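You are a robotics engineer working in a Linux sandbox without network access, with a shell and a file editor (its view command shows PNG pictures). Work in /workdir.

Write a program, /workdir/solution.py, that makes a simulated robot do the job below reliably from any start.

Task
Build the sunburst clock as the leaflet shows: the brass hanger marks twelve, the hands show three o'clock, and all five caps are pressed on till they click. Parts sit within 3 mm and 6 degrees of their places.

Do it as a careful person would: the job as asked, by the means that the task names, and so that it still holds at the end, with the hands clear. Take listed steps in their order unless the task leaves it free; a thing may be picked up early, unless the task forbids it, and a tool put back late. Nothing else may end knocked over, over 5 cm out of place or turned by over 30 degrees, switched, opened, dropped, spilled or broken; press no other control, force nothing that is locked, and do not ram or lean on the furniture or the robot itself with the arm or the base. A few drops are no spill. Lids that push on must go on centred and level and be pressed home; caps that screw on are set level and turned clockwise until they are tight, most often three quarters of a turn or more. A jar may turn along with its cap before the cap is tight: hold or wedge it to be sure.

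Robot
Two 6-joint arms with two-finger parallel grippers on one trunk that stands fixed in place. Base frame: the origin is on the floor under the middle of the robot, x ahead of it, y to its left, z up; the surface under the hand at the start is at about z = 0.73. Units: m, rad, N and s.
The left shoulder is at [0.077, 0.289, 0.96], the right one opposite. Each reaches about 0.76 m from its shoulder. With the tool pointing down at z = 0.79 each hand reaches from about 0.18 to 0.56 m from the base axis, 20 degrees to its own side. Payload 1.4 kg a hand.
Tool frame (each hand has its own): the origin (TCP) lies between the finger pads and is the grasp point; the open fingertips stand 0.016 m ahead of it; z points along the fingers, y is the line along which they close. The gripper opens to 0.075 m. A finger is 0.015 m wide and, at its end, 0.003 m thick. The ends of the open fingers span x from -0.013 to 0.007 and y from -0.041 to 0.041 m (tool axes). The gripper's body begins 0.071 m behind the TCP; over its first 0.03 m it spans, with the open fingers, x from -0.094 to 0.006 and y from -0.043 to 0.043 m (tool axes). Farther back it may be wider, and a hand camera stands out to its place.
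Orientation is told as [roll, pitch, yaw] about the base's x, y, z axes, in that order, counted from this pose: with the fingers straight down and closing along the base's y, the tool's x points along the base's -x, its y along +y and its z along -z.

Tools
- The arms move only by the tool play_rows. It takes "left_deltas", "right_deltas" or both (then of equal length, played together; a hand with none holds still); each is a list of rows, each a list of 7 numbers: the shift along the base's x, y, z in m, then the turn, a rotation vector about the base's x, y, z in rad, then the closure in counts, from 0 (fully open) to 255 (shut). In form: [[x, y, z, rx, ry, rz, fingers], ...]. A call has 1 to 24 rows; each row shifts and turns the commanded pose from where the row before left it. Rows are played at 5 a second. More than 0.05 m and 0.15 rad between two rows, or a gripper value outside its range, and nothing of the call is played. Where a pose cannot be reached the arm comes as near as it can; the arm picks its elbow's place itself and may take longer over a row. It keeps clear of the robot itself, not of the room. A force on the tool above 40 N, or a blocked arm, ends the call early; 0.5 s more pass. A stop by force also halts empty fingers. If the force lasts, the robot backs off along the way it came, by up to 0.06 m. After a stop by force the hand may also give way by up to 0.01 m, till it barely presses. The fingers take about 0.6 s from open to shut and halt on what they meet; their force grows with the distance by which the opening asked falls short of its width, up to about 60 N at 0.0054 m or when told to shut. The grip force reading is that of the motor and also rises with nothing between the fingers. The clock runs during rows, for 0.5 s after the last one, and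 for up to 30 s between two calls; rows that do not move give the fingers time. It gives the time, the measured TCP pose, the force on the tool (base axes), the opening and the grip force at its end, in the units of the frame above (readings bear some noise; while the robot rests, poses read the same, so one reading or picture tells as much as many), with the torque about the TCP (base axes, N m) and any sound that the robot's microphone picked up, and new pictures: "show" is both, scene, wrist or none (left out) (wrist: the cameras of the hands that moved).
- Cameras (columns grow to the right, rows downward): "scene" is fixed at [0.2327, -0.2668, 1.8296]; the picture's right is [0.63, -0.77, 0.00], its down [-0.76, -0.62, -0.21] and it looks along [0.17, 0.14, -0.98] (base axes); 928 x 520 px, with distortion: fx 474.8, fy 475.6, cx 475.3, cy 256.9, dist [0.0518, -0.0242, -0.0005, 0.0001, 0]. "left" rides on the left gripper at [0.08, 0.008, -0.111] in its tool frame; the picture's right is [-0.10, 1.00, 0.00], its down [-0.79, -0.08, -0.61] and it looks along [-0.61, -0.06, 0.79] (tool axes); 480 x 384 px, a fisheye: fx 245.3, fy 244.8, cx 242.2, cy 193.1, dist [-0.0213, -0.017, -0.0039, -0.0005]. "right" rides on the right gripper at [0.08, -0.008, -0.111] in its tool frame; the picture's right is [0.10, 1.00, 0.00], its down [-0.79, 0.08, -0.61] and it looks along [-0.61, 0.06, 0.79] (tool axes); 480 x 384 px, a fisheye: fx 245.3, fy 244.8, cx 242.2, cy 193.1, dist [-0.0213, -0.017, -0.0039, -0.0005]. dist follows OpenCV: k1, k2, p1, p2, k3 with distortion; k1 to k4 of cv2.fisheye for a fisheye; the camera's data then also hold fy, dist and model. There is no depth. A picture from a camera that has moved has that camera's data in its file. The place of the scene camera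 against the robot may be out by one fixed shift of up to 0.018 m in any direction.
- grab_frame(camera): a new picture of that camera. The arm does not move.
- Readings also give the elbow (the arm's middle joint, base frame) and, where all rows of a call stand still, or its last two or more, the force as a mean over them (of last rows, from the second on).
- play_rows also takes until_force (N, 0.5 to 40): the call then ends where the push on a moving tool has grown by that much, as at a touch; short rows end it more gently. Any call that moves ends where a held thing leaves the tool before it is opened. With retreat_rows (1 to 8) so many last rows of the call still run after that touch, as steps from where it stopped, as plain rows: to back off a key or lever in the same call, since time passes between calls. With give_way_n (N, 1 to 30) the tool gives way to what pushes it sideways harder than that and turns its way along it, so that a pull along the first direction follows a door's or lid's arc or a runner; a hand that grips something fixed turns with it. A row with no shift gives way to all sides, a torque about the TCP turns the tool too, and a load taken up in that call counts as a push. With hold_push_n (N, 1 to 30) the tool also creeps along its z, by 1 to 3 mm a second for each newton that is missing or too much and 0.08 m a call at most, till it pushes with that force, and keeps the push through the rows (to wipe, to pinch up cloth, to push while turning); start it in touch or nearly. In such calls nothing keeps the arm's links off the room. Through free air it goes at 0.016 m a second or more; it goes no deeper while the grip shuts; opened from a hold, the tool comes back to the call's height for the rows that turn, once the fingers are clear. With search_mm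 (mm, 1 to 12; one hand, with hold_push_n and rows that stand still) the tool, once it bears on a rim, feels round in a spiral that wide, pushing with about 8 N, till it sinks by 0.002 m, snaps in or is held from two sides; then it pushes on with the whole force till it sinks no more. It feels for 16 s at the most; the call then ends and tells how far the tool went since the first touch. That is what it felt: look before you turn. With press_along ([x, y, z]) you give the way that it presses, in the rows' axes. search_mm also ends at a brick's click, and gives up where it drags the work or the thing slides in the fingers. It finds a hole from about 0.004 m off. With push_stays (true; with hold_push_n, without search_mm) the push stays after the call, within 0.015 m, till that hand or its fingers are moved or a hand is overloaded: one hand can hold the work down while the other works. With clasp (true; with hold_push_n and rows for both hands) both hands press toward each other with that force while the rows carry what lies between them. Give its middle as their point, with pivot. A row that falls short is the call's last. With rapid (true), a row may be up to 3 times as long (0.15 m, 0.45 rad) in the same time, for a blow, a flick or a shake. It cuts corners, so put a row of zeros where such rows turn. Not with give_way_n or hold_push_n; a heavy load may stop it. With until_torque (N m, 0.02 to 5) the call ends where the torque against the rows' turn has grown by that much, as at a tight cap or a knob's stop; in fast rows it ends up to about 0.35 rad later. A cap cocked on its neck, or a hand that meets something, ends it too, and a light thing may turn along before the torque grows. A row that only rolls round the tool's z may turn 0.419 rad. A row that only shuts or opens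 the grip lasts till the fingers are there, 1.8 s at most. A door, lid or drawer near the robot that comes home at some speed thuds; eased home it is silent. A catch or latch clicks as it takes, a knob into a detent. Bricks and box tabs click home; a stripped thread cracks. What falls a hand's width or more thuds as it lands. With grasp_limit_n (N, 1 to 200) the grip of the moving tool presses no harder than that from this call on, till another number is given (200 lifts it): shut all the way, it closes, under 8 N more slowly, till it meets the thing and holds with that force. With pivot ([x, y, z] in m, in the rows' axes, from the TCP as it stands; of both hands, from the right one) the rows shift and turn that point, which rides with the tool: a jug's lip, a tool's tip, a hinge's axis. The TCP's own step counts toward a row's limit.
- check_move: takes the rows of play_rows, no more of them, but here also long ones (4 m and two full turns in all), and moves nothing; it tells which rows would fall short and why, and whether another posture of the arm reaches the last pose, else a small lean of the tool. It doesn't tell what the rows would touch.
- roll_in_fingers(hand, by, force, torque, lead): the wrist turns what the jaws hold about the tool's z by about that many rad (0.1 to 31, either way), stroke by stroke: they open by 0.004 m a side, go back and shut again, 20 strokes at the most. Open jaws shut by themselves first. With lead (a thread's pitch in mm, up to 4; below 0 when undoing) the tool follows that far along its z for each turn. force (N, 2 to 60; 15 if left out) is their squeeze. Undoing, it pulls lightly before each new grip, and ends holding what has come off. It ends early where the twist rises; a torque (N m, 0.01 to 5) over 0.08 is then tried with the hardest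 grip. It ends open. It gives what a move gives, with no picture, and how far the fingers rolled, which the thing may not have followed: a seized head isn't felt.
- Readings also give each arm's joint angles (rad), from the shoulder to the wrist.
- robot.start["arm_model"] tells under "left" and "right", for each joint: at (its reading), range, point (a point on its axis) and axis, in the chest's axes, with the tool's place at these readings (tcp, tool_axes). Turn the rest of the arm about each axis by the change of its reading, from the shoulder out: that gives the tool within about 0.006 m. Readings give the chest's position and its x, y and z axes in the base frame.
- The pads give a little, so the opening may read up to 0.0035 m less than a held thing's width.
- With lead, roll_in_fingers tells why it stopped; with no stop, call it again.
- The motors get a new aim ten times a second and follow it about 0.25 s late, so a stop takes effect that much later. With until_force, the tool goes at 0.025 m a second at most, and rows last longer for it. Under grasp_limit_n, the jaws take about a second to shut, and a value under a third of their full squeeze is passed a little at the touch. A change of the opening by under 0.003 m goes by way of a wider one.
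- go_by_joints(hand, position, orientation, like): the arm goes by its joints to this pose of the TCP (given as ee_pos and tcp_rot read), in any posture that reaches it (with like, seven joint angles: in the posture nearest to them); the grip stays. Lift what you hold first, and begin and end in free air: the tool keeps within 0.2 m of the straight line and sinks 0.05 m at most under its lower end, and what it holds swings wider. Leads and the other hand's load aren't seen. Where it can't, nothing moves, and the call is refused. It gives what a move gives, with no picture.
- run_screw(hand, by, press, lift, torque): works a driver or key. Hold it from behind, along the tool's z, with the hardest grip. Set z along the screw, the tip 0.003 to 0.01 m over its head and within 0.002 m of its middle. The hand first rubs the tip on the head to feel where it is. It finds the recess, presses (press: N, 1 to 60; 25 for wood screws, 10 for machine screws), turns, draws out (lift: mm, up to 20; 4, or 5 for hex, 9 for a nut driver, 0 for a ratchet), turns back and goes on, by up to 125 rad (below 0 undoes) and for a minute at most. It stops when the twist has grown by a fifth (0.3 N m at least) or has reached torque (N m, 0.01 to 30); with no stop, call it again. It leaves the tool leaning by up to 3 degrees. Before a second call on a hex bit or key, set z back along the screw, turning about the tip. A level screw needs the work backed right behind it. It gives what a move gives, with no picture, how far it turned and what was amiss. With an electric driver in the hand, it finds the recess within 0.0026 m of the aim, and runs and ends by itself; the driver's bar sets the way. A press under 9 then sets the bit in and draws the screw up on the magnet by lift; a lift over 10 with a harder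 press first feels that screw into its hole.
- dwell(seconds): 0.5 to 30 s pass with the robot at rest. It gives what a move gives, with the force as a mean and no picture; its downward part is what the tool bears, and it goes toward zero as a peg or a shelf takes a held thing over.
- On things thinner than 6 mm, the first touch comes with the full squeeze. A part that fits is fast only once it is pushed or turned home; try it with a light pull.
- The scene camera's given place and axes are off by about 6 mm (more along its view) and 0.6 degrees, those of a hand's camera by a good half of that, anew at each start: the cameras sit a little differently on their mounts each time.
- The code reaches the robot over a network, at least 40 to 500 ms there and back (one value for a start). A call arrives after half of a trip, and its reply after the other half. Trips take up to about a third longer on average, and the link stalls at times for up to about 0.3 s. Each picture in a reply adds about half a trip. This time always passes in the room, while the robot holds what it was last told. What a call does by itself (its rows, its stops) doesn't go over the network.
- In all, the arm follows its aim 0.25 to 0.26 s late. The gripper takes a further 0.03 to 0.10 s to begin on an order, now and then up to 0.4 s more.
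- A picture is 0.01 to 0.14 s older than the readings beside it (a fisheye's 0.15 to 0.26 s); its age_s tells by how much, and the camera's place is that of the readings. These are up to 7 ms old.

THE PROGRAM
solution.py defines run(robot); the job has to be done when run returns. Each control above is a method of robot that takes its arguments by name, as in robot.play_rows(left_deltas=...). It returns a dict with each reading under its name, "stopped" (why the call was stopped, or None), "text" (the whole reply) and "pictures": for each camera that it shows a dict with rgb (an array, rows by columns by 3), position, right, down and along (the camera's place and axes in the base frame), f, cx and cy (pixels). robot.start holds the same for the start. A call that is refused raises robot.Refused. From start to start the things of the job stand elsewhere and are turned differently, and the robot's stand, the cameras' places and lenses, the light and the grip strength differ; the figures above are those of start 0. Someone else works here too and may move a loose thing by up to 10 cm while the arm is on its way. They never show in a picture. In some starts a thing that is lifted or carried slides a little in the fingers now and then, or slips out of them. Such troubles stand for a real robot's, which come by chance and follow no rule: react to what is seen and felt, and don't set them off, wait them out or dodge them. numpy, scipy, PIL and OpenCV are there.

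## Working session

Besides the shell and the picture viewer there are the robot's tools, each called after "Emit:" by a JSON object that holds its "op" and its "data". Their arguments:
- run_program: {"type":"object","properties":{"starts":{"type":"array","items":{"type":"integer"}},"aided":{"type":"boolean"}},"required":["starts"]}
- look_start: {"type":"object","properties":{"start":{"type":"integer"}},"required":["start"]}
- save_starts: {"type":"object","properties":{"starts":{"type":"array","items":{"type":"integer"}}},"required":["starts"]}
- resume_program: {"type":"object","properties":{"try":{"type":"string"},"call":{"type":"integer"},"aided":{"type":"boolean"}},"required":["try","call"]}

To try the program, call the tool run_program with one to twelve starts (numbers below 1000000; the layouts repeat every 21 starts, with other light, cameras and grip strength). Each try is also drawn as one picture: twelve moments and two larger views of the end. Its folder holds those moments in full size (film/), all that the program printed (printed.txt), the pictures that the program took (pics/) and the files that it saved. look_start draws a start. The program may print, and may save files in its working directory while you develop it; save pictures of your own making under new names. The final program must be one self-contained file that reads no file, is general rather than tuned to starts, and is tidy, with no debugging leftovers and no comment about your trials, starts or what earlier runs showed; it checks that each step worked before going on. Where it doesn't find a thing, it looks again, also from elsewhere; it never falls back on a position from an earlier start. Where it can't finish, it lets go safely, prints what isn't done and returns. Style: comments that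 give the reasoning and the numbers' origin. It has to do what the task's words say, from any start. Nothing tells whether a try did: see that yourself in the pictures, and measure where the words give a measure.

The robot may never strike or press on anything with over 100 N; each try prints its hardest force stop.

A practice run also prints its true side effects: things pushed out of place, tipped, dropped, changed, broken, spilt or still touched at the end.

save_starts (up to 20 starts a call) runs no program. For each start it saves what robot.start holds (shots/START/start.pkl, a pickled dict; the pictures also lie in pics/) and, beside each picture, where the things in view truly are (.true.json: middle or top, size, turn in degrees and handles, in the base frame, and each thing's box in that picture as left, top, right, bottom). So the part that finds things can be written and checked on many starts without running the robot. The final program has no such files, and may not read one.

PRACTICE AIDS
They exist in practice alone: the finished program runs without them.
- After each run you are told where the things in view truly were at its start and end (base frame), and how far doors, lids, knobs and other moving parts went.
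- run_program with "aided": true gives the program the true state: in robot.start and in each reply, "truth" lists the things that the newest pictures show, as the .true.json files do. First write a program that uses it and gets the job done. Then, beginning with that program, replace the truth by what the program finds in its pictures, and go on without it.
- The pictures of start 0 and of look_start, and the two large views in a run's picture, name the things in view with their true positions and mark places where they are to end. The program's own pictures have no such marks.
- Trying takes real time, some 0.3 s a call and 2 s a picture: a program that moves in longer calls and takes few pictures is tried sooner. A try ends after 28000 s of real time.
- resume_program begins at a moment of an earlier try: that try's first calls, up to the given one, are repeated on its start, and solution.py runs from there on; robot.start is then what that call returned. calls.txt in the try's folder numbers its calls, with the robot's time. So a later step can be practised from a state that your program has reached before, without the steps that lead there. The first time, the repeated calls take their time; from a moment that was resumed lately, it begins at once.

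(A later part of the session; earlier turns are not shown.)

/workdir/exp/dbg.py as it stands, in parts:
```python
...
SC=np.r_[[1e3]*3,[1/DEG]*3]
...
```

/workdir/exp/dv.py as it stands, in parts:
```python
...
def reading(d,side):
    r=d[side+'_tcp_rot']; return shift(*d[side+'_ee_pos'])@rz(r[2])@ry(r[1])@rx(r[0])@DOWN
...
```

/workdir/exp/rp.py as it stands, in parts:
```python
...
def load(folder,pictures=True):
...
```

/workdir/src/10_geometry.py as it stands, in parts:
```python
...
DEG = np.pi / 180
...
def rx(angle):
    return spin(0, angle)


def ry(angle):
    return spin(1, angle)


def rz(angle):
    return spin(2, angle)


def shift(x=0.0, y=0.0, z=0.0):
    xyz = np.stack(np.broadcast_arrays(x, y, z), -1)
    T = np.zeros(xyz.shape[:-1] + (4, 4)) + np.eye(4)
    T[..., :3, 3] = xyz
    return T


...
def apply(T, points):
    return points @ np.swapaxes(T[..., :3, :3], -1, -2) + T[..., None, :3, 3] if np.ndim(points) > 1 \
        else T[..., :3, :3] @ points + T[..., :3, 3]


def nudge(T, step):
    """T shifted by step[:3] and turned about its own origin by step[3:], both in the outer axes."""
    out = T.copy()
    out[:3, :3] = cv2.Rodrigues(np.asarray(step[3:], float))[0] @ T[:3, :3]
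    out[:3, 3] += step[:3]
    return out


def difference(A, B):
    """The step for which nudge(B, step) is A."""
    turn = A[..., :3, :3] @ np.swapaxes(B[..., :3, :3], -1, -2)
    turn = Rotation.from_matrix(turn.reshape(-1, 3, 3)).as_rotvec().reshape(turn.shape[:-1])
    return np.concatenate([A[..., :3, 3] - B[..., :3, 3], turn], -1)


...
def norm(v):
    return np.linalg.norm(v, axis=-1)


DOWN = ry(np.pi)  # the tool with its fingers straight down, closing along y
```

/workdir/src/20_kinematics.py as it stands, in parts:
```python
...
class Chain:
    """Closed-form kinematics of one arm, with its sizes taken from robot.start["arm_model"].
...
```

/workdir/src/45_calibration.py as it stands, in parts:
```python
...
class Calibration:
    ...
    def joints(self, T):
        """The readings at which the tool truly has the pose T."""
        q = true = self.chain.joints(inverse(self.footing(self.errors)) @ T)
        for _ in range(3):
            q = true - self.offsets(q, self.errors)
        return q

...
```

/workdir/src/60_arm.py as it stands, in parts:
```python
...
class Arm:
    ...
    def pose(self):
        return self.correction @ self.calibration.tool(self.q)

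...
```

```bash
cd /workdir/exp; cat x7.py | head -60; OMP_NUM_THREADS=1 python3 - <<'E'
from j1 import *
np.set_printoptions(precision=1,suppress=True,linewidth=200)
L=rp.load('/workdir/runs/017_start45',False)
def run(f):
    cmd=None; out=[]
    for i,(n,k,r) in enumerate(L[1:],1):
        if i<131 or i>825: continue
        if n=='go_by_joints' and k['hand']=='right':
            o=k['orientation']; cmd=shift(*k['position'])@rz(o[2])@ry(o[1])@rx(o[0])@DOWN
        elif n=='play_rows' and 'right_deltas' in k:
            for row in k['right_deltas']: cmd=nudge(cmd,f(np.array(row[:6])))
            out.append(difference(cmd,reading(r,'right'))*SC)
    D=np.array(out); return np.array([np.median(D[k:k+60,:3],0) for k in range(0,len(D),60)])
for name,f in [('none',lambda r:r),('1mm',lambda r:np.r_[r[:3].round(3),r[3:]]),('.1mm',lambda r:np.r_[r[:3].round(4),r[3:]]),('.5mm',lambda r:np.r_[(r[:3]*2).round(3)/2,r[3:]])]:
    print(name); print(run(f).T)
E
```

```text
def run(robot):
    n=int(os.getcwd().split('start')[-1]); arm=Arm(robot,'right'); arm.regain_command(); c=arm.chain
    P=about_shoulder(arm,*((0,.40,.11,0,0,0) if n==3 else (0,.555,.11,22,0,0)))
    q0=c.joints(P); arm.follow(np.linspace(arm.q,q0,30)); arm.send(q0[None])
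    for _ in range(3): arm.play(np.zeros((1,6)))
    st=np.cumsum([1]*6+[-1]*12+[1]*6)
    def gbj(T):
        arm.take(robot.go_by_joints(hand='right',position=T[:3,3].tolist(),orientation=Rotation.from_matrix((T@inverse(DOWN))[:3,:3]).as_euler('xyz').tolist(),like=list(arm.reply['right_joint angles']))); arm.command=T
    for s in st: arm.send((q0+np.eye(6)[2]*s*.3*DEG)[None])
    for s in st: gbj(c.pose(q0+np.eye(6)[2]*s*.3*DEG))
    for s in st: arm.send((q0+np.eye(6)[1]*s*.35*DEG)[None])
    for s in st: arm.send(c.joints(shift(x=s*MM)@P)[None])
    for s in st: gbj(shift(x=s*MM)@P)
none
[[-0.4  0.3 -0.1  0.5  0.3 -0.6  0.1 -2.8 -2.6]
 [-0.2 -1.3 -1.4 -2.7 -2.2 -4.2 -5.  -6.5 -7.4]
 [ 0.8  1.6  0.   0.4  0.  -0.7 -0.6 -6.4 -6.9]]
1mm
[[  3.5   4.6   9.8  17.6  17.   28.5  46.3  48.7  47.3]
 [  4.1   0.1  -4.4  -6.6  -1.   -4.6   6.    8.4   2.6]
 [ -3.4  -2.5  -9.6 -12.  -13.1 -17.7 -21.4 -24.8 -24.2]]
.1mm
[[ 0.   1.3  1.   1.9  1.9  1.1  2.1 -0.5 -0.6]
 [-0.1  0.4  0.5  0.2  0.9  0.6  0.9 -0.6 -1.2]
 [ 0.3  1.1 -0.2  1.1  1.6  1.3  1.9 -3.4 -4. ]]
.5mm
[[ 0.2  5.   9.2 13.8 13.9 16.3 17.7 14.5 15.6]
 [-0.3  1.   4.   4.4 10.1 10.1 13.1 10.7 10.6]
 [ 1.4  8.2  8.3  8.7  6.9  5.1  5.5  1.2 -0.6]]
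```

```bash
cd /workdir/exp; ls ../runs | grep 018; OMP_NUM_THREADS=1 python3 - <<'E'
from j1 import *
import glob
np.set_printoptions(precision=2,suppress=True,linewidth=200)
for run in sorted(os.path.basename(p) for p in glob.glob('/workdir/runs/018_start*') if os.path.isdir(p)):
    L=rp.load('/workdir/runs/'+run,False); c=Chain(L[0][2],'right')
    cmd=None; rows=[]
    for i,(n,k,r) in enumerate(L[1:],1):
        if n=='go_by_joints':
            o=k['orientation']; cmd=shift(*k['position'])@rz(o[2])@ry(o[1])@rx(o[0])@DOWN
        else:
            for row in k['right_deltas']: cmd=nudge(cmd,np.array(row[:6]).round(4))
        rows.append((cmd.copy(),c.joints(reading(r,'right'))/DEG,np.array(r['right_joint angles'])[[0,1,3,4,5,6]]/DEG))
    rows=rows[-120:]
    print(run)
    for k in range(24 if 'start3' not in run else 0):
        T,b,_=rows[k]; R=T.copy(); R[:3,3]=R[:3,3].round(3)
        print(k,T[:3,3]*1e3,'cmd',c.joints(T)[1:4]/DEG,'rounded',c.joints(R)[1:4]/DEG,'read',b[1:4])
E
```

```text
018_start24
018_start3
018_start24
0 [ 613.8 -300.   838.5] cmd [62.31 28.73 67.27] rounded [62.4  28.66 67.24] read [62.06 28.52 67.24]
1 [ 612.5 -300.   836.9] cmd [62.3  29.06 67.25] rounded [62.07 29.46 67.06] read [62.11 28.46 67.26]
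2 [ 611.2 -300.   835.3] cmd [62.29 29.38 67.23] rounded [62.21 29.61 67.08] read [62.08 28.67 67.26]
3 [ 609.9 -300.   833.7] cmd [62.29 29.7  67.21] rounded [62.33 29.55 67.32] read [62.18 29.34 67.28]
4 [ 608.6 -300.   832.2] cmd [62.29 29.99 67.22] rounded [62.46 29.69 67.34] read [62.4  28.97 67.55]
5 [ 607.3 -300.   830.7] cmd [62.29 30.27 67.23] rounded [62.15 30.47 67.17] read [62.21 30.2  67.43]
6 [ 608.6 -300.   832.2] cmd [62.29 29.99 67.22] rounded [62.46 29.69 67.34] read [62.43 28.9  67.99]
7 [ 609.9 -300.   833.7] cmd [62.29 29.7  67.21] rounded [62.33 29.55 67.32] read [62.33 29.3  67.46]
8 [ 611.2 -300.   835.3] cmd [62.29 29.38 67.23] rounded [62.21 29.61 67.08] read [62.76 28.1  67.94]
9 [ 612.5 -300.   836.9] cmd [62.3  29.06 67.25] rounded [62.07 29.46 67.06] read [62.67 28.28 67.85]
10 [ 613.8 -300.   838.5] cmd [62.31 28.73 67.27] rounded [62.4  28.66 67.24] read [62.55 28.9  67.35]
11 [ 615.1 -300.   840.1] cmd [62.32 28.39 67.29] rounded [62.28 28.5  67.23] read [62.63 27.69 67.68]
12 [ 616.4 -300.   841.7] cmd [62.34 28.05 67.32] rounded [62.16 28.34 67.21] read [62.54 27.87 67.59]
13 [ 617.7 -300.   843.3] cmd [62.37 27.7  67.34] rounded [62.51 27.5  67.41] read [62.63 27.66 67.43]
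14 [ 619.  -300.   844.9] cmd [62.4  27.34 67.37] rounded [62.4  27.32 67.4 ] read [62.62 27.65 67.55]
15 [ 620.2 -300.   846.5] cmd [62.38 27.07 67.36] rounded [62.29 27.14 67.39] read [62.42 27.4  67.38]
16 [ 621.4 -300.   848.1] cmd [62.37 26.79 67.35] rounded [62.18 27.18 67.15] read [62.39 27.36 67.05]
17 [ 622.6 -300.   849.7] cmd [62.37 26.51 67.35] rounded [62.56 26.06 67.6 ] read [62.47 26.21 67.54]
18 [ 621.4 -300.   848.1] cmd [62.37 26.79 67.35] rounded [62.18 27.18 67.15] read [62.48 27.81 66.8 ]
19 [ 620.2 -300.   846.5] cmd [62.38 27.07 67.36] rounded [62.29 27.14 67.39] read [62.48 28.15 66.74]
20 [ 619.  -300.   844.9] cmd [62.4  27.34 67.37] rounded [62.4  27.32 67.4 ] read [62.27 28.06 67.27]
21 [ 617.7 -300.   843.3] cmd [62.37 27.7  67.34] rounded [62.51 27.5  67.41] read [62.58 28.05 67.2 ]
22 [ 616.4 -300.   841.7] cmd [62.34 28.05 67.32] rounded [62.16 28.34 67.21] read [62.44 28.42 67.25]
23 [ 615.1 -300.   840.1] cmd [62.32 28.39 67.29] rounded [62.28 28.5  67.23] read [62.56 28.86 66.98]
018_start3
```

```bash
cd /workdir/exp; cat > q1.py <<'E'
from j1 import *
import glob
np.set_printoptions(precision=2,suppress=True,linewidth=200)
def data(run):
    L=rp.load('/workdir/runs/'+run,False); c=Chain(L[0][2],'right')
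    cmd=None; rows=[]
    for i,(n,k,r) in enumerate(L[1:],1):
        if n=='go_by_joints':
            o=k['orientation']; cmd=shift(*k['position'])@rz(o[2])@ry(o[1])@rx(o[0])@DOWN
        else:
            for row in k['right_deltas']: cmd=nudge(cmd,np.array(row[:6]).round(4))
        rows.append((cmd.copy(),np.array(r['right_joint angles'])[[0,1,3,4,5,6]]/DEG+(0,0,-13.75,13.75,-90,0)))
    rows=rows[-120:]
    return c,np.array([r[0] for r in rows]),np.array([r[1] for r in rows])
def resid(C,Q):
    best=(9,)
    for lo in np.arange(-1.2,1,.1):
        for w in (0,.3,.6,.9):
            p=np.clip(Q[:-1],C[1:]+lo,C[1:]+lo+w); best=min(best,(np.sqrt(np.mean((p-Q[1:])**2)),lo,w))
    return best
if __name__=='__main__':
  for run in ('018_start24','018_start3'):
    c,T,Q=data(run)
    print(run,'plain',np.array(resid(c.joints(T)[:,2]/DEG,Q[:,2])))
    out=[]
    for s in (1,2):
        for ox in np.arange(0,1,.1):
            for oz in np.arange(0,1,.125):
                R=T.copy(); o=np.array([ox,0,oz]); R[:,:3,3]=((R[:,:3,3]*1e3/s+o).round()-o)*s/1e3
                out.append((*resid(c.joints(R)[:,2]/DEG,Q[:,2]),s,ox,oz))
    print(np.array(sorted(out)[:4]))
E
OMP_NUM_THREADS=1 python3 q1.py
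```

```text
018_start24 plain [ 0.51 -0.2   0.9 ]
[[ 0.49 -0.4   0.9   1.    0.5   0.  ]
 [ 0.49 -0.4   0.9   1.    0.5   0.25]
 [ 0.49 -0.4   0.9   1.    0.5   0.88]
 [ 0.5  -0.4   0.9   1.    0.5   0.75]]
018_start3 plain [ 0.21 -0.5   0.9 ]
[[ 0.2  -0.4   0.9   1.    0.6   0.5 ]
 [ 0.2  -0.4   0.9   1.    0.7   0.5 ]
 [ 0.2  -0.4   0.9   1.    0.6   0.38]
 [ 0.2  -0.3   0.9   1.    0.6   0.62]]
```

```bash
cd /workdir/exp; OMP_NUM_THREADS=1 python3 - <<'E'
from q1 import *
np.set_printoptions(precision=1,suppress=True,linewidth=220)
for run in ('018_start24','018_start3'):
    c,T,Q=data(run); C=c.joints(T)/DEG; D=(Q-C)
    print(run)
    for s in range(5): print(D[24*s:24*s+24,2])
    print('sh'); 
    for s in range(2): print(D[24*s:24*s+24,1])
    print('az');
    for s in range(2): print(D[24*s:24*s+24,0]*10)
E
```

```text
018_start24
[-0.1 -0.5 -0.6 -0.1 -0.7 -0.  -0.9 -0.6 -1.1 -0.6  0.2 -0.5  0.   0.1  0.7  0.5  0.5  0.   1.1  1.3  0.8  0.7  0.6  0.8]
[ 0.1  0.4  0.1 -0.4 -0.1  0.   0.1  0.3 -0.5 -0.2 -0.   0.3 -0.9  0.1 -0.8 -0.4 -0.2  0.2  0.8  0.7  0.8  0.5  0.2  0.7]
[ 0.9  1.6  1.4  1.2  0.5  0.5 -0.8 -0.6 -0.9 -1.  -0.2  0.1 -0.4 -0.4 -0.2 -0.8 -0.9 -0.5 -0.1  1.1  1.1 -0.1  0.1 -0.1]
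[ 0.6  0.3  0.6  0.4  1.4  1.3 -0.1 -0.6  0.4  0.1  0.2  0.5 -0.3 -0.2  0.2  0.2  0.5 -0.3  0.7  1.1  0.9  1.   0.5  0.8]
[ 1.1  1.   0.7  1.6  1.2  0.5 -0.3 -0.4 -0.4 -0.3 -0.6 -0.1 -0.9 -0.3 -0.3 -0.3 -0.7 -0.4  0.7  1.3  1.   1.4  1.1  0.8]
sh
[-0.3 -0.2 -0.2 -0.2 -0.1 -0.1  0.1  0.1  0.4  0.3  0.2  0.3  0.2  0.3 -0.  -0.1  0.  -0.1  0.1  0.  -0.2  0.1 -0.1  0.1]
[ 0.3  0.4  0.3  0.4  0.4  0.5  0.3  0.3  0.3  0.2  0.2  0.2  0.1  0.   0.   0.  -0.2 -0.1  0.1  0.   0.2  0.   0.1  0.2]
az
[ 0.   0.  -1.1  1.1  0.   0.  -1.1 -1.1  0.   0.   0.   0.   0.   0.   0.   0.   0.   0.   0.   0.   0.   0.   0.   1.1]
[-0.  -1.2 -0.  -0.  -0.  -0.  -0.  -0.   1.1 -0.  -0.  -0.  -0.  -0.  -0.  -0.   1.1 -0.  -0.  -0.  -0.  -0.  -0.  -1.2]
018_start3
[ 0.  -0.3  0.1  0.1 -0.1  0.   0.3  0.6  0.5  0.6  0.7  0.5  0.6  0.4  0.4 -0.2  0.   0.3  0.  -0.  -0.  -0.1 -0.1 -0.4]
[-0.1  0.2 -0.2 -0.2 -0.1  0.1  0.4  0.   0.3  0.4  0.5  0.7  0.5  0.   0.3  0.4  0.5  0.4  0.1 -0.2 -0.1 -0.4  0.1 -0.2]
[-0.2  0.2  0.1  0.2  0.2  0.2 -0.1 -0.1 -0.1 -0.1 -0.1 -0.1 -0.2 -0.2 -0.2 -0.2 -0.2 -0.2 -0.2 -0.2 -0.1  0.1  0.1  0.2]
[ 0.5  0.1  0.1  0.4  0.3  0.3 -0.2 -0.7 -0.7 -0.5 -0.3 -0.5 -0.5 -0.8 -0.6 -0.4 -0.3 -0.5 -0.1  0.3  0.7  0.4  0.5  0.6]
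[ 0.7  0.4  0.4  0.3  0.7  0.5  0.1 -0.3 -0.7 -0.7 -0.6 -0.6 -0.8 -0.7 -0.5 -0.8 -0.9 -0.8 -0.4  0.1  0.5  0.5  0.5  0.6]
sh
[0.2 0.2 0.2 0.2 0.2 0.2 0.2 0.2 0.2 0.2 0.2 0.2 0.2 0.1 0.1 0.1 0.1 0.1 0.1 0.1 0.1 0.1 0.1 0.2]
[0.2 0.2 0.2 0.2 0.2 0.2 0.2 0.2 0.2 0.2 0.2 0.2 0.1 0.1 0.1 0.1 0.1 0.1 0.1 0.1 0.1 0.1 0.2 0.1]
az
[ 1.2  0.1  1.2  1.2  0.1  1.2  0.1  0.1  0.1  0.1 -1.1  0.1  0.1  0.1  0.1  0.1  0.1  1.2  1.2  1.2  1.2  1.2  1.2  1.2]
[ 1.1  1.1 -0.  -0.   1.1  1.1  1.1  1.1 -0.  -0.  -0.   1.1 -0.  -0.  -0.  -0.  -0.   1.7  1.1 -0.  -0.  -0.  -0.   1.1]
```

```bash
cd /workdir/exp; OMP_NUM_THREADS=1 python3 - <<'E'
from j1 import *
np.set_printoptions(precision=1,suppress=True,linewidth=200)
import glob
for p in sorted(glob.glob('/workdir/runs/0*_start*/log.pkl')):
    run=p.split('/')[-2]
    try: L=rp.load('/workdir/runs/'+run,False)
    except Exception as e: continue
    seen=0
    for i,(n,k,r) in enumerate(L[1:],1):
        if isinstance(r,dict) and "robot's body" in r['text'] or isinstance(r,dict) and "other arm" in r['text']:
            s='left' if 'left_deltas' in k else 'right'; c=Chain(L[0][2],s)
            seen+=1
            if seen<3: print(run,i,s,r[s+'_ee_pos'],c.joints(reading(r,s))/DEG,r[s+'_elbow'],[l[-110:] for l in r['text'].split('\n') if 'reach' in l])
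L=rp.load('/workdir/runs/017_start45',False)
def run(f):
    cmd=None; out=[]
    for i,(n,k,r) in enumerate(L[1:],1):
        if i<131 or i>825: continue
        if n=='go_by_joints' and k['hand']=='right':
            o=k['orientation']; cmd=shift(*k['position'])@rz(o[2])@ry(o[1])@rx(o[0])@DOWN
        elif n=='play_rows' and 'right_deltas' in k:
            for row in k['right_deltas']: cmd=nudge(cmd,f(np.array(row[:6])))
            out.append(difference(cmd,reading(r,'right'))*SC)
    D=np.array(out); return np.array([np.median(D[k:k+60,3:],0) for k in range(0,len(D),60)])
np.set_printoptions(precision=2)
for d in (3,4,5): print(d); print(run(lambda r:np.r_[r[:3].round(4),r[3:].round(d)]).T)
E
grep -h " seat " ../runs/017*/log.txt | cut -c1-160
```

```text
012_start1 55 right [0.3352, -0.4265, 0.7451] [-13.2  27.4 145.4 -31.1   9.  -52.8] [0.1979, -0.3321, 1.1941] ["oached as far as the arm can: row 3 (row 3: the arm would meet the robot's body; short by 0.005 m and 0.0 rad)"]
014_start3 168 right [0.199, -0.2485, 0.7615] [ 22.3  13.7 136.3  34.1  -0.3  -7.6] [0.1361, -0.2689, 1.217] ["oached as far as the arm can: row 6 (row 6: the arm would meet the robot's body; short by 0.032 m and 0.0 rad)"]
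014_start3 169 right [0.1988, -0.2486, 0.7615] [ 22.3  13.7 136.3  34.1  -0.3  -7.6] [0.1361, -0.2689, 1.217] ["oached as far as the arm can: row 1 (row 1: the arm would meet the robot's body; short by 0.045 m and 0.0 rad)"]
014_start4 168 right [0.1986, -0.2507, 0.7621] [ 21.6  13.2 136.6  34.1  -0.3  -8.2] [0.1351, -0.27, 1.217] ["oached as far as the arm can: row 6 (row 6: the arm would meet the robot's body; short by 0.025 m and 0.0 rad)"]
014_start4 169 right [0.1984, -0.2508, 0.7621] [ 21.7  13.3 136.6  34.2  -0.3  -8.2] [0.1351, -0.27, 1.217] ["oached as far as the arm can: row 1 (row 1: the arm would meet the robot's body; short by 0.046 m and 0.0 rad)"]
016_start3 163 right [0.2779, -0.2652, 0.7658] [  1.8   9.7 137.8  19.3  -1.5  32.8] [0.1239, -0.298, 1.22] ["ached as far as the arm can: row 7 (row 7: the arm would meet the robot's body; short by 0.001 m and 0.07 rad)"]
016_start3 197 right [0.2769, 0.028, 0.7549] [49.7 36.8 98.7 31.7 -2.3 66.2] [0.1749, -0.1641, 1.1719] ["oached as far as the arm can: row 4 (row 4: the arm would meet the robot's body; short by 0.003 m and 0.0 rad)"]
016_start7 201 right [0.2693, -0.1311, 0.7557] [ 37.6  18.  129.6  14.4  -2.2  -0.5] [0.1409, -0.2381, 1.211] ["hed as far as the arm can: row 11 (row 11: the arm would meet the robot's body; short by 0.001 m and 0.07 rad)"]
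017_start66 805 right [0.2694, 0.2513, 0.7861] [70.1 70.6 25.6 57.7  9.4 24.8] [0.1521, -0.0469, 1.0479] ["ched as far as the arm can: row 8 (row 8: the arm would meet the robot's body; short by 0.002 m and 0.087 rad)"]
017_start66 810 right [0.2697, 0.2495, 0.8039] [70.3 69.5 23.8 61.1 11.4 28.3] [0.15, -0.048, 1.052] ["ached as far as the arm can: row 2 (row 2: the arm would meet the robot's body; short by 0.011 m and 0.07 rad)"]
3
[[-0.03 -0.03  0.25 -0.23 -0.37 -0.48 -0.2  -0.14 -0.12]
 [ 0.07 -0.35 -0.25 -0.59 -0.95 -0.93 -1.07 -0.05 -0.18]
 [ 0.18  0.3   0.39  0.45  0.44  0.17 -0.07 -0.19 -0.59]]
4
[[-0.04  0.07 -0.   -0.   -0.05 -0.02 -0.14 -0.55 -0.69]
 [ 0.19 -0.11  0.1  -0.2  -0.13  0.09 -0.2   0.24  0.37]
 [ 0.    0.03  0.11  0.08  0.24  0.06  0.06  0.13  0.05]]
5
[[-0.04  0.07 -0.06 -0.05  0.02  0.1   0.   -0.36 -0.47]
 [ 0.18 -0.16  0.05 -0.29 -0.22 -0.04 -0.34  0.28  0.37]
 [-0.03 -0.04  0.03  0.    0.14  0.02  0.04  0.04 -0.06]]
93|163    seat 0.57 [ 0.3 -0.5  1.7 -0.8  0.1  0.2] tint 0.93 perched 0.25 [  1.9   3.6  19.2 -12.5  41.7  -1.6]
118|208    seat 0.75 [ 0.7 -0.4  0.6 -0.3 -0.3  0.2] tint 0.94 perched 0.55 [  1.7  -1.4  21.5   1.9 -17.8  -0.8]
148|260    seat 0.58 [0.1 0.5 0.5 0.  0.  0. ] tint 0.64 perched 0.45 [  0.2   0.9   7.1  43.3 -11.5  -0.1]
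69|133    seat 0.74 [-0.4  0.5  0.8  0.7  0.1 -0.1] tint 0.91 perched 0.34 [  1.    0.4  17.9 -17.3 -48.    4. ]
93|177    seat 0.78 [ 0.1  0.2  0.5 -0.3 -0.4  0. ] tint 0.95 perched 0.58 [  1.    0.6  19.9   5.3 -17.9   0.1]
118|222    seat 0.65 [ 0.4 -0.3  0.2  0.3 -0.9  0.5] tint 0.94 perched 0.25 [-3.6  2.7 23.3 43.  19.9 -5.5]
710|1117    seat 0.88 [ 0.8  0.5  0.8  0.3 -0.1 -0.2] tint 0.96 perched 0.63 [  1.5  -3.5   8.9  -5.9 -12.8  -2.4]
67|135    seat 0.59 [ 0.3 -0.3 -1.4 -0.3  0.1  0. ] tint 0.88 perched 0.01 [ 0.6 -0.  34.2  0.1  2.2  0. ]
100|196    seat 0.74 [ 0.3 -0.5  0.2  0.3  0.2  0. ] tint 0.59 perched 0.02 [ -2.3  -0.5  23.5 -53.5   1.1  -3.8]
166|311    seat 0.51 [ 0.8  0.6 -1.4  0.3  0.1  0.5] tint 0.63 perched 0.08 [  1.7   1.5  14.4 -46.9  30.3  17.2]
207|379    seat 0.73 [ 0.1  0.4  1.5 -0.  -0.1 -0. ] tint 0.87 perched 0.8 [ 1.  -1.6  5.5  0.4 -0.1 -0. ]
```

```bash
cd /workdir/exp; OMP_NUM_THREADS=1 python3 - <<'E'
from j1 import *
np.set_printoptions(precision=3,suppress=True,linewidth=200)
L=rp.load('/workdir/runs/017_start45',False); c=Chain(L[0][2],'right')
print(c.tcp,c.links,c.root)
def show(q):
    T=c.pose(np.array(q)*DEG); P=apply(T,np.array([-c.tcp,(-.094,0,-.09),(.09,0,-.111)]))
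    print(np.round(q[:3]),'wrist',P[0],'body',P[1,:2],'cam',P[2,:2],norm(P[:,:2]))
for q in [[-13.2,27.4,145.4,-31.1,9.,-52.8],[22.3,13.7,136.3,34.1,-0.3,-7.6],[1.8,9.7,137.8,19.3,-1.5,32.8],[49.7,36.8,98.7,31.7,-2.3,66.2],[37.6,18.,129.6,14.4,-2.2,-0.5],[70.1,70.6,25.6,57.7,9.4,24.8]]: show(q)
print('reached fine:')
import glob
Q=[]
for p in glob.glob('/workdir/runs/01[4-7]_start*/log.pkl'):
    for n,k,r in rp.load(os.path.dirname(p),False)[1:]:
        if n=='play_rows' and 'right_deltas' in k and isinstance(r,dict) and 'reach' not in r['text']: Q.append(c.joints(reading(r,'right')))
Q=np.array(Q); W=apply(c.pose(Q),np.array([-c.tcp]))[:,0]; o=np.argsort(norm(W[:,:2])); last=None
n=0
for i in o:
    if last is None or abs(Q[i]-last).max()>.15:
        show(Q[i]/DEG); last=Q[i]; n+=1
    if n>7: break
print(Q[:,0].max()/DEG,Q[:,2].max()/DEG)
E
```

```text
[ 0.044 -0.     0.166] [0.264 0.252 0.074] [ 0.06 -0.3   0.96]
[-13.  27. 145.] wrist [ 0.273 -0.35   0.886] body [ 0.352 -0.34 ] cam [ 0.208 -0.452] [0.444 0.49  0.498]
[ 22.  14. 136.] wrist [ 0.248 -0.223  0.924] body [ 0.286 -0.2  ] cam [ 0.129 -0.291] [0.334 0.349 0.318]
[  2.  10. 138.] wrist [ 0.277 -0.293  0.935] body [ 0.336 -0.316] cam [ 0.177 -0.222] [0.403 0.462 0.284]
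[50. 37. 99.] wrist [ 0.3   -0.017  0.919] body [ 0.357 -0.016] cam [0.178 0.032] [0.301 0.357 0.181]
[ 38.  18. 130.] wrist [ 0.266 -0.141  0.928] body [ 0.32  -0.095] cam [ 0.178 -0.208] [0.301 0.334 0.274]
[70. 71. 26.] wrist [0.248 0.219 0.954] body [0.304 0.276] cam [0.177 0.159] [0.331 0.411 0.238]
reached fine:
[ 44.  23. 130.] wrist [ 0.246 -0.119  0.908] body [ 0.265 -0.055] cam [ 0.257 -0.239] [0.273 0.27  0.351]
[64. 55. 59.] wrist [0.267 0.131 0.938] body [0.264 0.193] cam [0.278 0.009] [0.297 0.327 0.278]
[43. 11. 97.] wrist [ 0.285 -0.087  1.066] body [ 0.306 -0.041] cam [ 0.229 -0.208] [0.298 0.309 0.309]
[64. 54. 59.] wrist [0.27  0.13  0.942] body [0.265 0.193] cam [0.28  0.009] [0.299 0.327 0.28 ]
[43. 11. 97.] wrist [ 0.287 -0.087  1.067] body [ 0.308 -0.042] cam [ 0.23  -0.208] [0.3   0.311 0.31 ]
[64. 56. 58.] wrist [0.269 0.134 0.935] body [0.265 0.197] cam [0.28  0.013] [0.3  0.33 0.28]
[50. 36. 98.] wrist [ 0.301 -0.016  0.926] body [ 0.358 -0.015] cam [0.179 0.033] [0.301 0.358 0.182]
[64. 56. 59.] wrist [0.272 0.131 0.925] body [0.267 0.194] cam [0.281 0.01 ] [0.301 0.33  0.281]
70.97568267356716 138.18339748289756
```

```bash
cd /workdir/exp; cat mock.py; OMP_NUM_THREADS=1 python3 - <<'E'
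import rp
L=rp.load('/workdir/runs/017_start24',False)
for i,(n,k,r) in enumerate(L[1:],1):
    if isinstance(r,dict) and 'heard' in r['text']: print(i,[l for l in r['text'].split('\n') if 'heard' in l],[x for x in r if not x.startswith(('left','right'))])
E
grep -h -E "try|pressed|down" ../runs/017_start24/log.txt | sed -n 4,22p | cut -c1-150
```

```text
from dv import *
import solution as S
WW=pickle.load(open('worlds.pkl','rb')); K={k.name:k for k in KINDS+CAP.postures}
class Rb:
    def __init__(s,start): s.start=start; s.calls=0; s.clock=0; s.cmd={a:reading(start,a) for a in('left','right')}; s.w={'left':.075,'right':.075}; s.B=None
    def reply(s):
        r=dict(s.start,stopped=None,text='click'); s.calls+=1
        for a,T in s.cmd.items():
            r[a+'_ee_pos']=T[:3,3]; r[a+'_tcp_rot']=Rotation.from_matrix((T@inverse(DOWN))[:3,:3]).as_euler('xyz'); r[a+'_width']=s.w[a]
        return r
    def go_by_joints(s,**k): return s.reply()
    def play_rows(s,**k):
        for a in s.cmd:
            for row in k.get(a+'_deltas',[]):
                s.cmd[a]=nudge(s.cmd[a],np.array(row[:6])); s.clock+=.2; s.w[a]=.075*(1-row[6]/255) if row[6]<255 else s.hold
                arm=[x for x in s.B.arms if x.side==a][0]
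                if arm.chain.margin(arm.chain.joints(s.cmd[a]))<-.15: print('  !! command out of range',arm.chain.joints(s.cmd[a]))
        s.clock+=.9; return s.reply()
Arm.STICTION=Arm.BACKLASH=np.zeros(6); Arm.STIFFNESS=Arm.STIFFNESS*1e6
class M(Builder):
    def survey(s):
        board,clock,fixed,inp,parts,cals=WW[s.n]; W=s.world=World(board); W.clock,W.fixed,W.in_play=clock,fixed.copy(),inp; W.parts=[Part(K[n],T.copy()) for n,T in parts if T[0,3]<.75 or n!='cap']
        caps=[p for p in W.parts if p.kind is CAP]; caps[0].kind=UPTURNED_CAP
        while W.missing(CAP): W.parts.append(Part(CAP,shift(.3,.2,TABLE)))
        for a in s.arms: a.calibration=cals[a.side]; a.regain_command()
        s.active=s.arms[1]
    def look(s,arm): s.robot.clock+=2
    def confirm(s,arm,part): s.robot.clock+=2; return True
    def pick(s,plan): s.robot.hold=plan.width; return Builder.pick(s,plan)
    def press(s,*a): s.robot.hold=0; return Builder.press(s,*a)
    def check_seat(s,part,goal): part.fitted=True; s.robot.clock+=2; return True
def tr(*a):
    if a[0] in ('DRAG','TROUBLE') or (a[0] in('PICK','LAY','FIT') and LOUD): print(*[round(float(x),2) if isinstance(x,(float,np.floating)) else x for x in a])
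    if a[0] in('PICK','LAY','FIT','DRAG'): SEQ.append(a[0][0]+('' if a[0]!='PICK' else a[3][0]+'%.0f'%a[5]))
S.trace=tr; LOUD='-v' in sys.argv; np.set_printoptions(precision=0)
for n in [int(a) for a in sys.argv[1:] if a!='-v']:
    SEQ=[]; t=time.process_time(); r=Rb(rp.load(f'/workdir/runs/007_start{n}')[0][2]); B=M(r); B.n=n; B.robot=r; r.B=B; B.build(); print(n,'calls',r.calls,'clock %d cpu %d'%(r.clock,time.process_time()-t),''.join(SEQ).replace('P',' '))
142 ['heard: snap'] ['stopped', 'text', 'clock', 'chest position', 'chest axes', 'heard', 'truth', 'pictures']
145 ['heard: pop'] ['stopped', 'text', 'clock', 'chest position', 'chest axes', 'heard', 'truth', 'pictures']
146 ['heard: snap'] ['stopped', 'text', 'clock', 'chest position', 'chest axes', 'heard', 'truth', 'pictures']
186 ['heard: snap'] ['stopped', 'text', 'clock', 'chest position', 'chest axes', 'heard', 'truth', 'pictures']
113|202    try [0. 0.] sunk 4.17 tips 10.18 [-0.1  0.6 15.1  0.7  0.1 -0. ] [-5.8, -1.5, 1.0]
114|204    down 0.78
139|246    try [0. 0.] sunk 2.51 tips -8.61 [ 0.1 -0.5  3.7 -0.2  0.3  0.1] [7.9, 1.4, 1.7]
140|247    down 3.11
141|249    pressed 8 1.54 [ 0.2 -0.2 -1.5] [-1.3, -1.4, 10.1] False
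142|251    pressed 15 -0.69 [ 0.8 -0.6  0.7] [-0.4, -1.0, 16.3] False
143|252    pressed 22 -3.24 [ 1.4 -0.5  3.2] [-2.5, -0.1, 24.6] False
144|254    pressed 30 -9.56 [5.1 0.1 9.6] [1.5, -0.2, 31.0] False
184|324    try [0. 0.] sunk 5.63 tips -4.55 [ 0.1  2.4  0.6  0.3 -0.4  0.2] [-6.7, 0.8, 2.3]
185|325    down 0.62
186|327    pressed 8 -2.89 [-0.3 -1.3  2.9] [3.8, 0.6, 11.3] False
187|329    pressed 15 -5.43 [ 0.8 -0.9  5.4] [-4.3, -0.9, 18.0] False
188|330    pressed 22 -11.15 [ 3.8 -0.1 11.2] [-0.5, -0.8, 24.2] False
264|464    try [0. 0.] sunk -6.07 tips 0.35 [ 5.6 -4.8 12.3 -0.2 -1.4 -0.6] [-2.7, -4.8, 7.5]
282|490    try [0. 0.] sunk 0.94 tips -8.43 [ 0.4 -0.5  5.3 -0.6 -0.2 -0.3] [9.7, 2.4, 5.0]
319|546    try [0. 0.] sunk 2.15 tips -6.32 [ 1.9  0.8  4.1  0.3 -0.7  0. ] [2.5, 1.6, 0.4]
329|559    try [0. 0.] sunk 1.69 tips -8.01 [-0.1  0.1  4.6  0.6  0.3  0.1] [-12.4, -3.3, 2.0]
338|570    try [0. 0.] sunk -1.1 tips -6.47 [-0.2 -0.4  7.3  0.1 -0.6  0.2] [-7.7, -3.7, 5.2]
349|585    try [1. 0.] sunk -3.21 tips -2.72 [-0.6  2.5  9.5 -0.4 -1.2  1.2] [-10.6, -7.2, 3.3]
```

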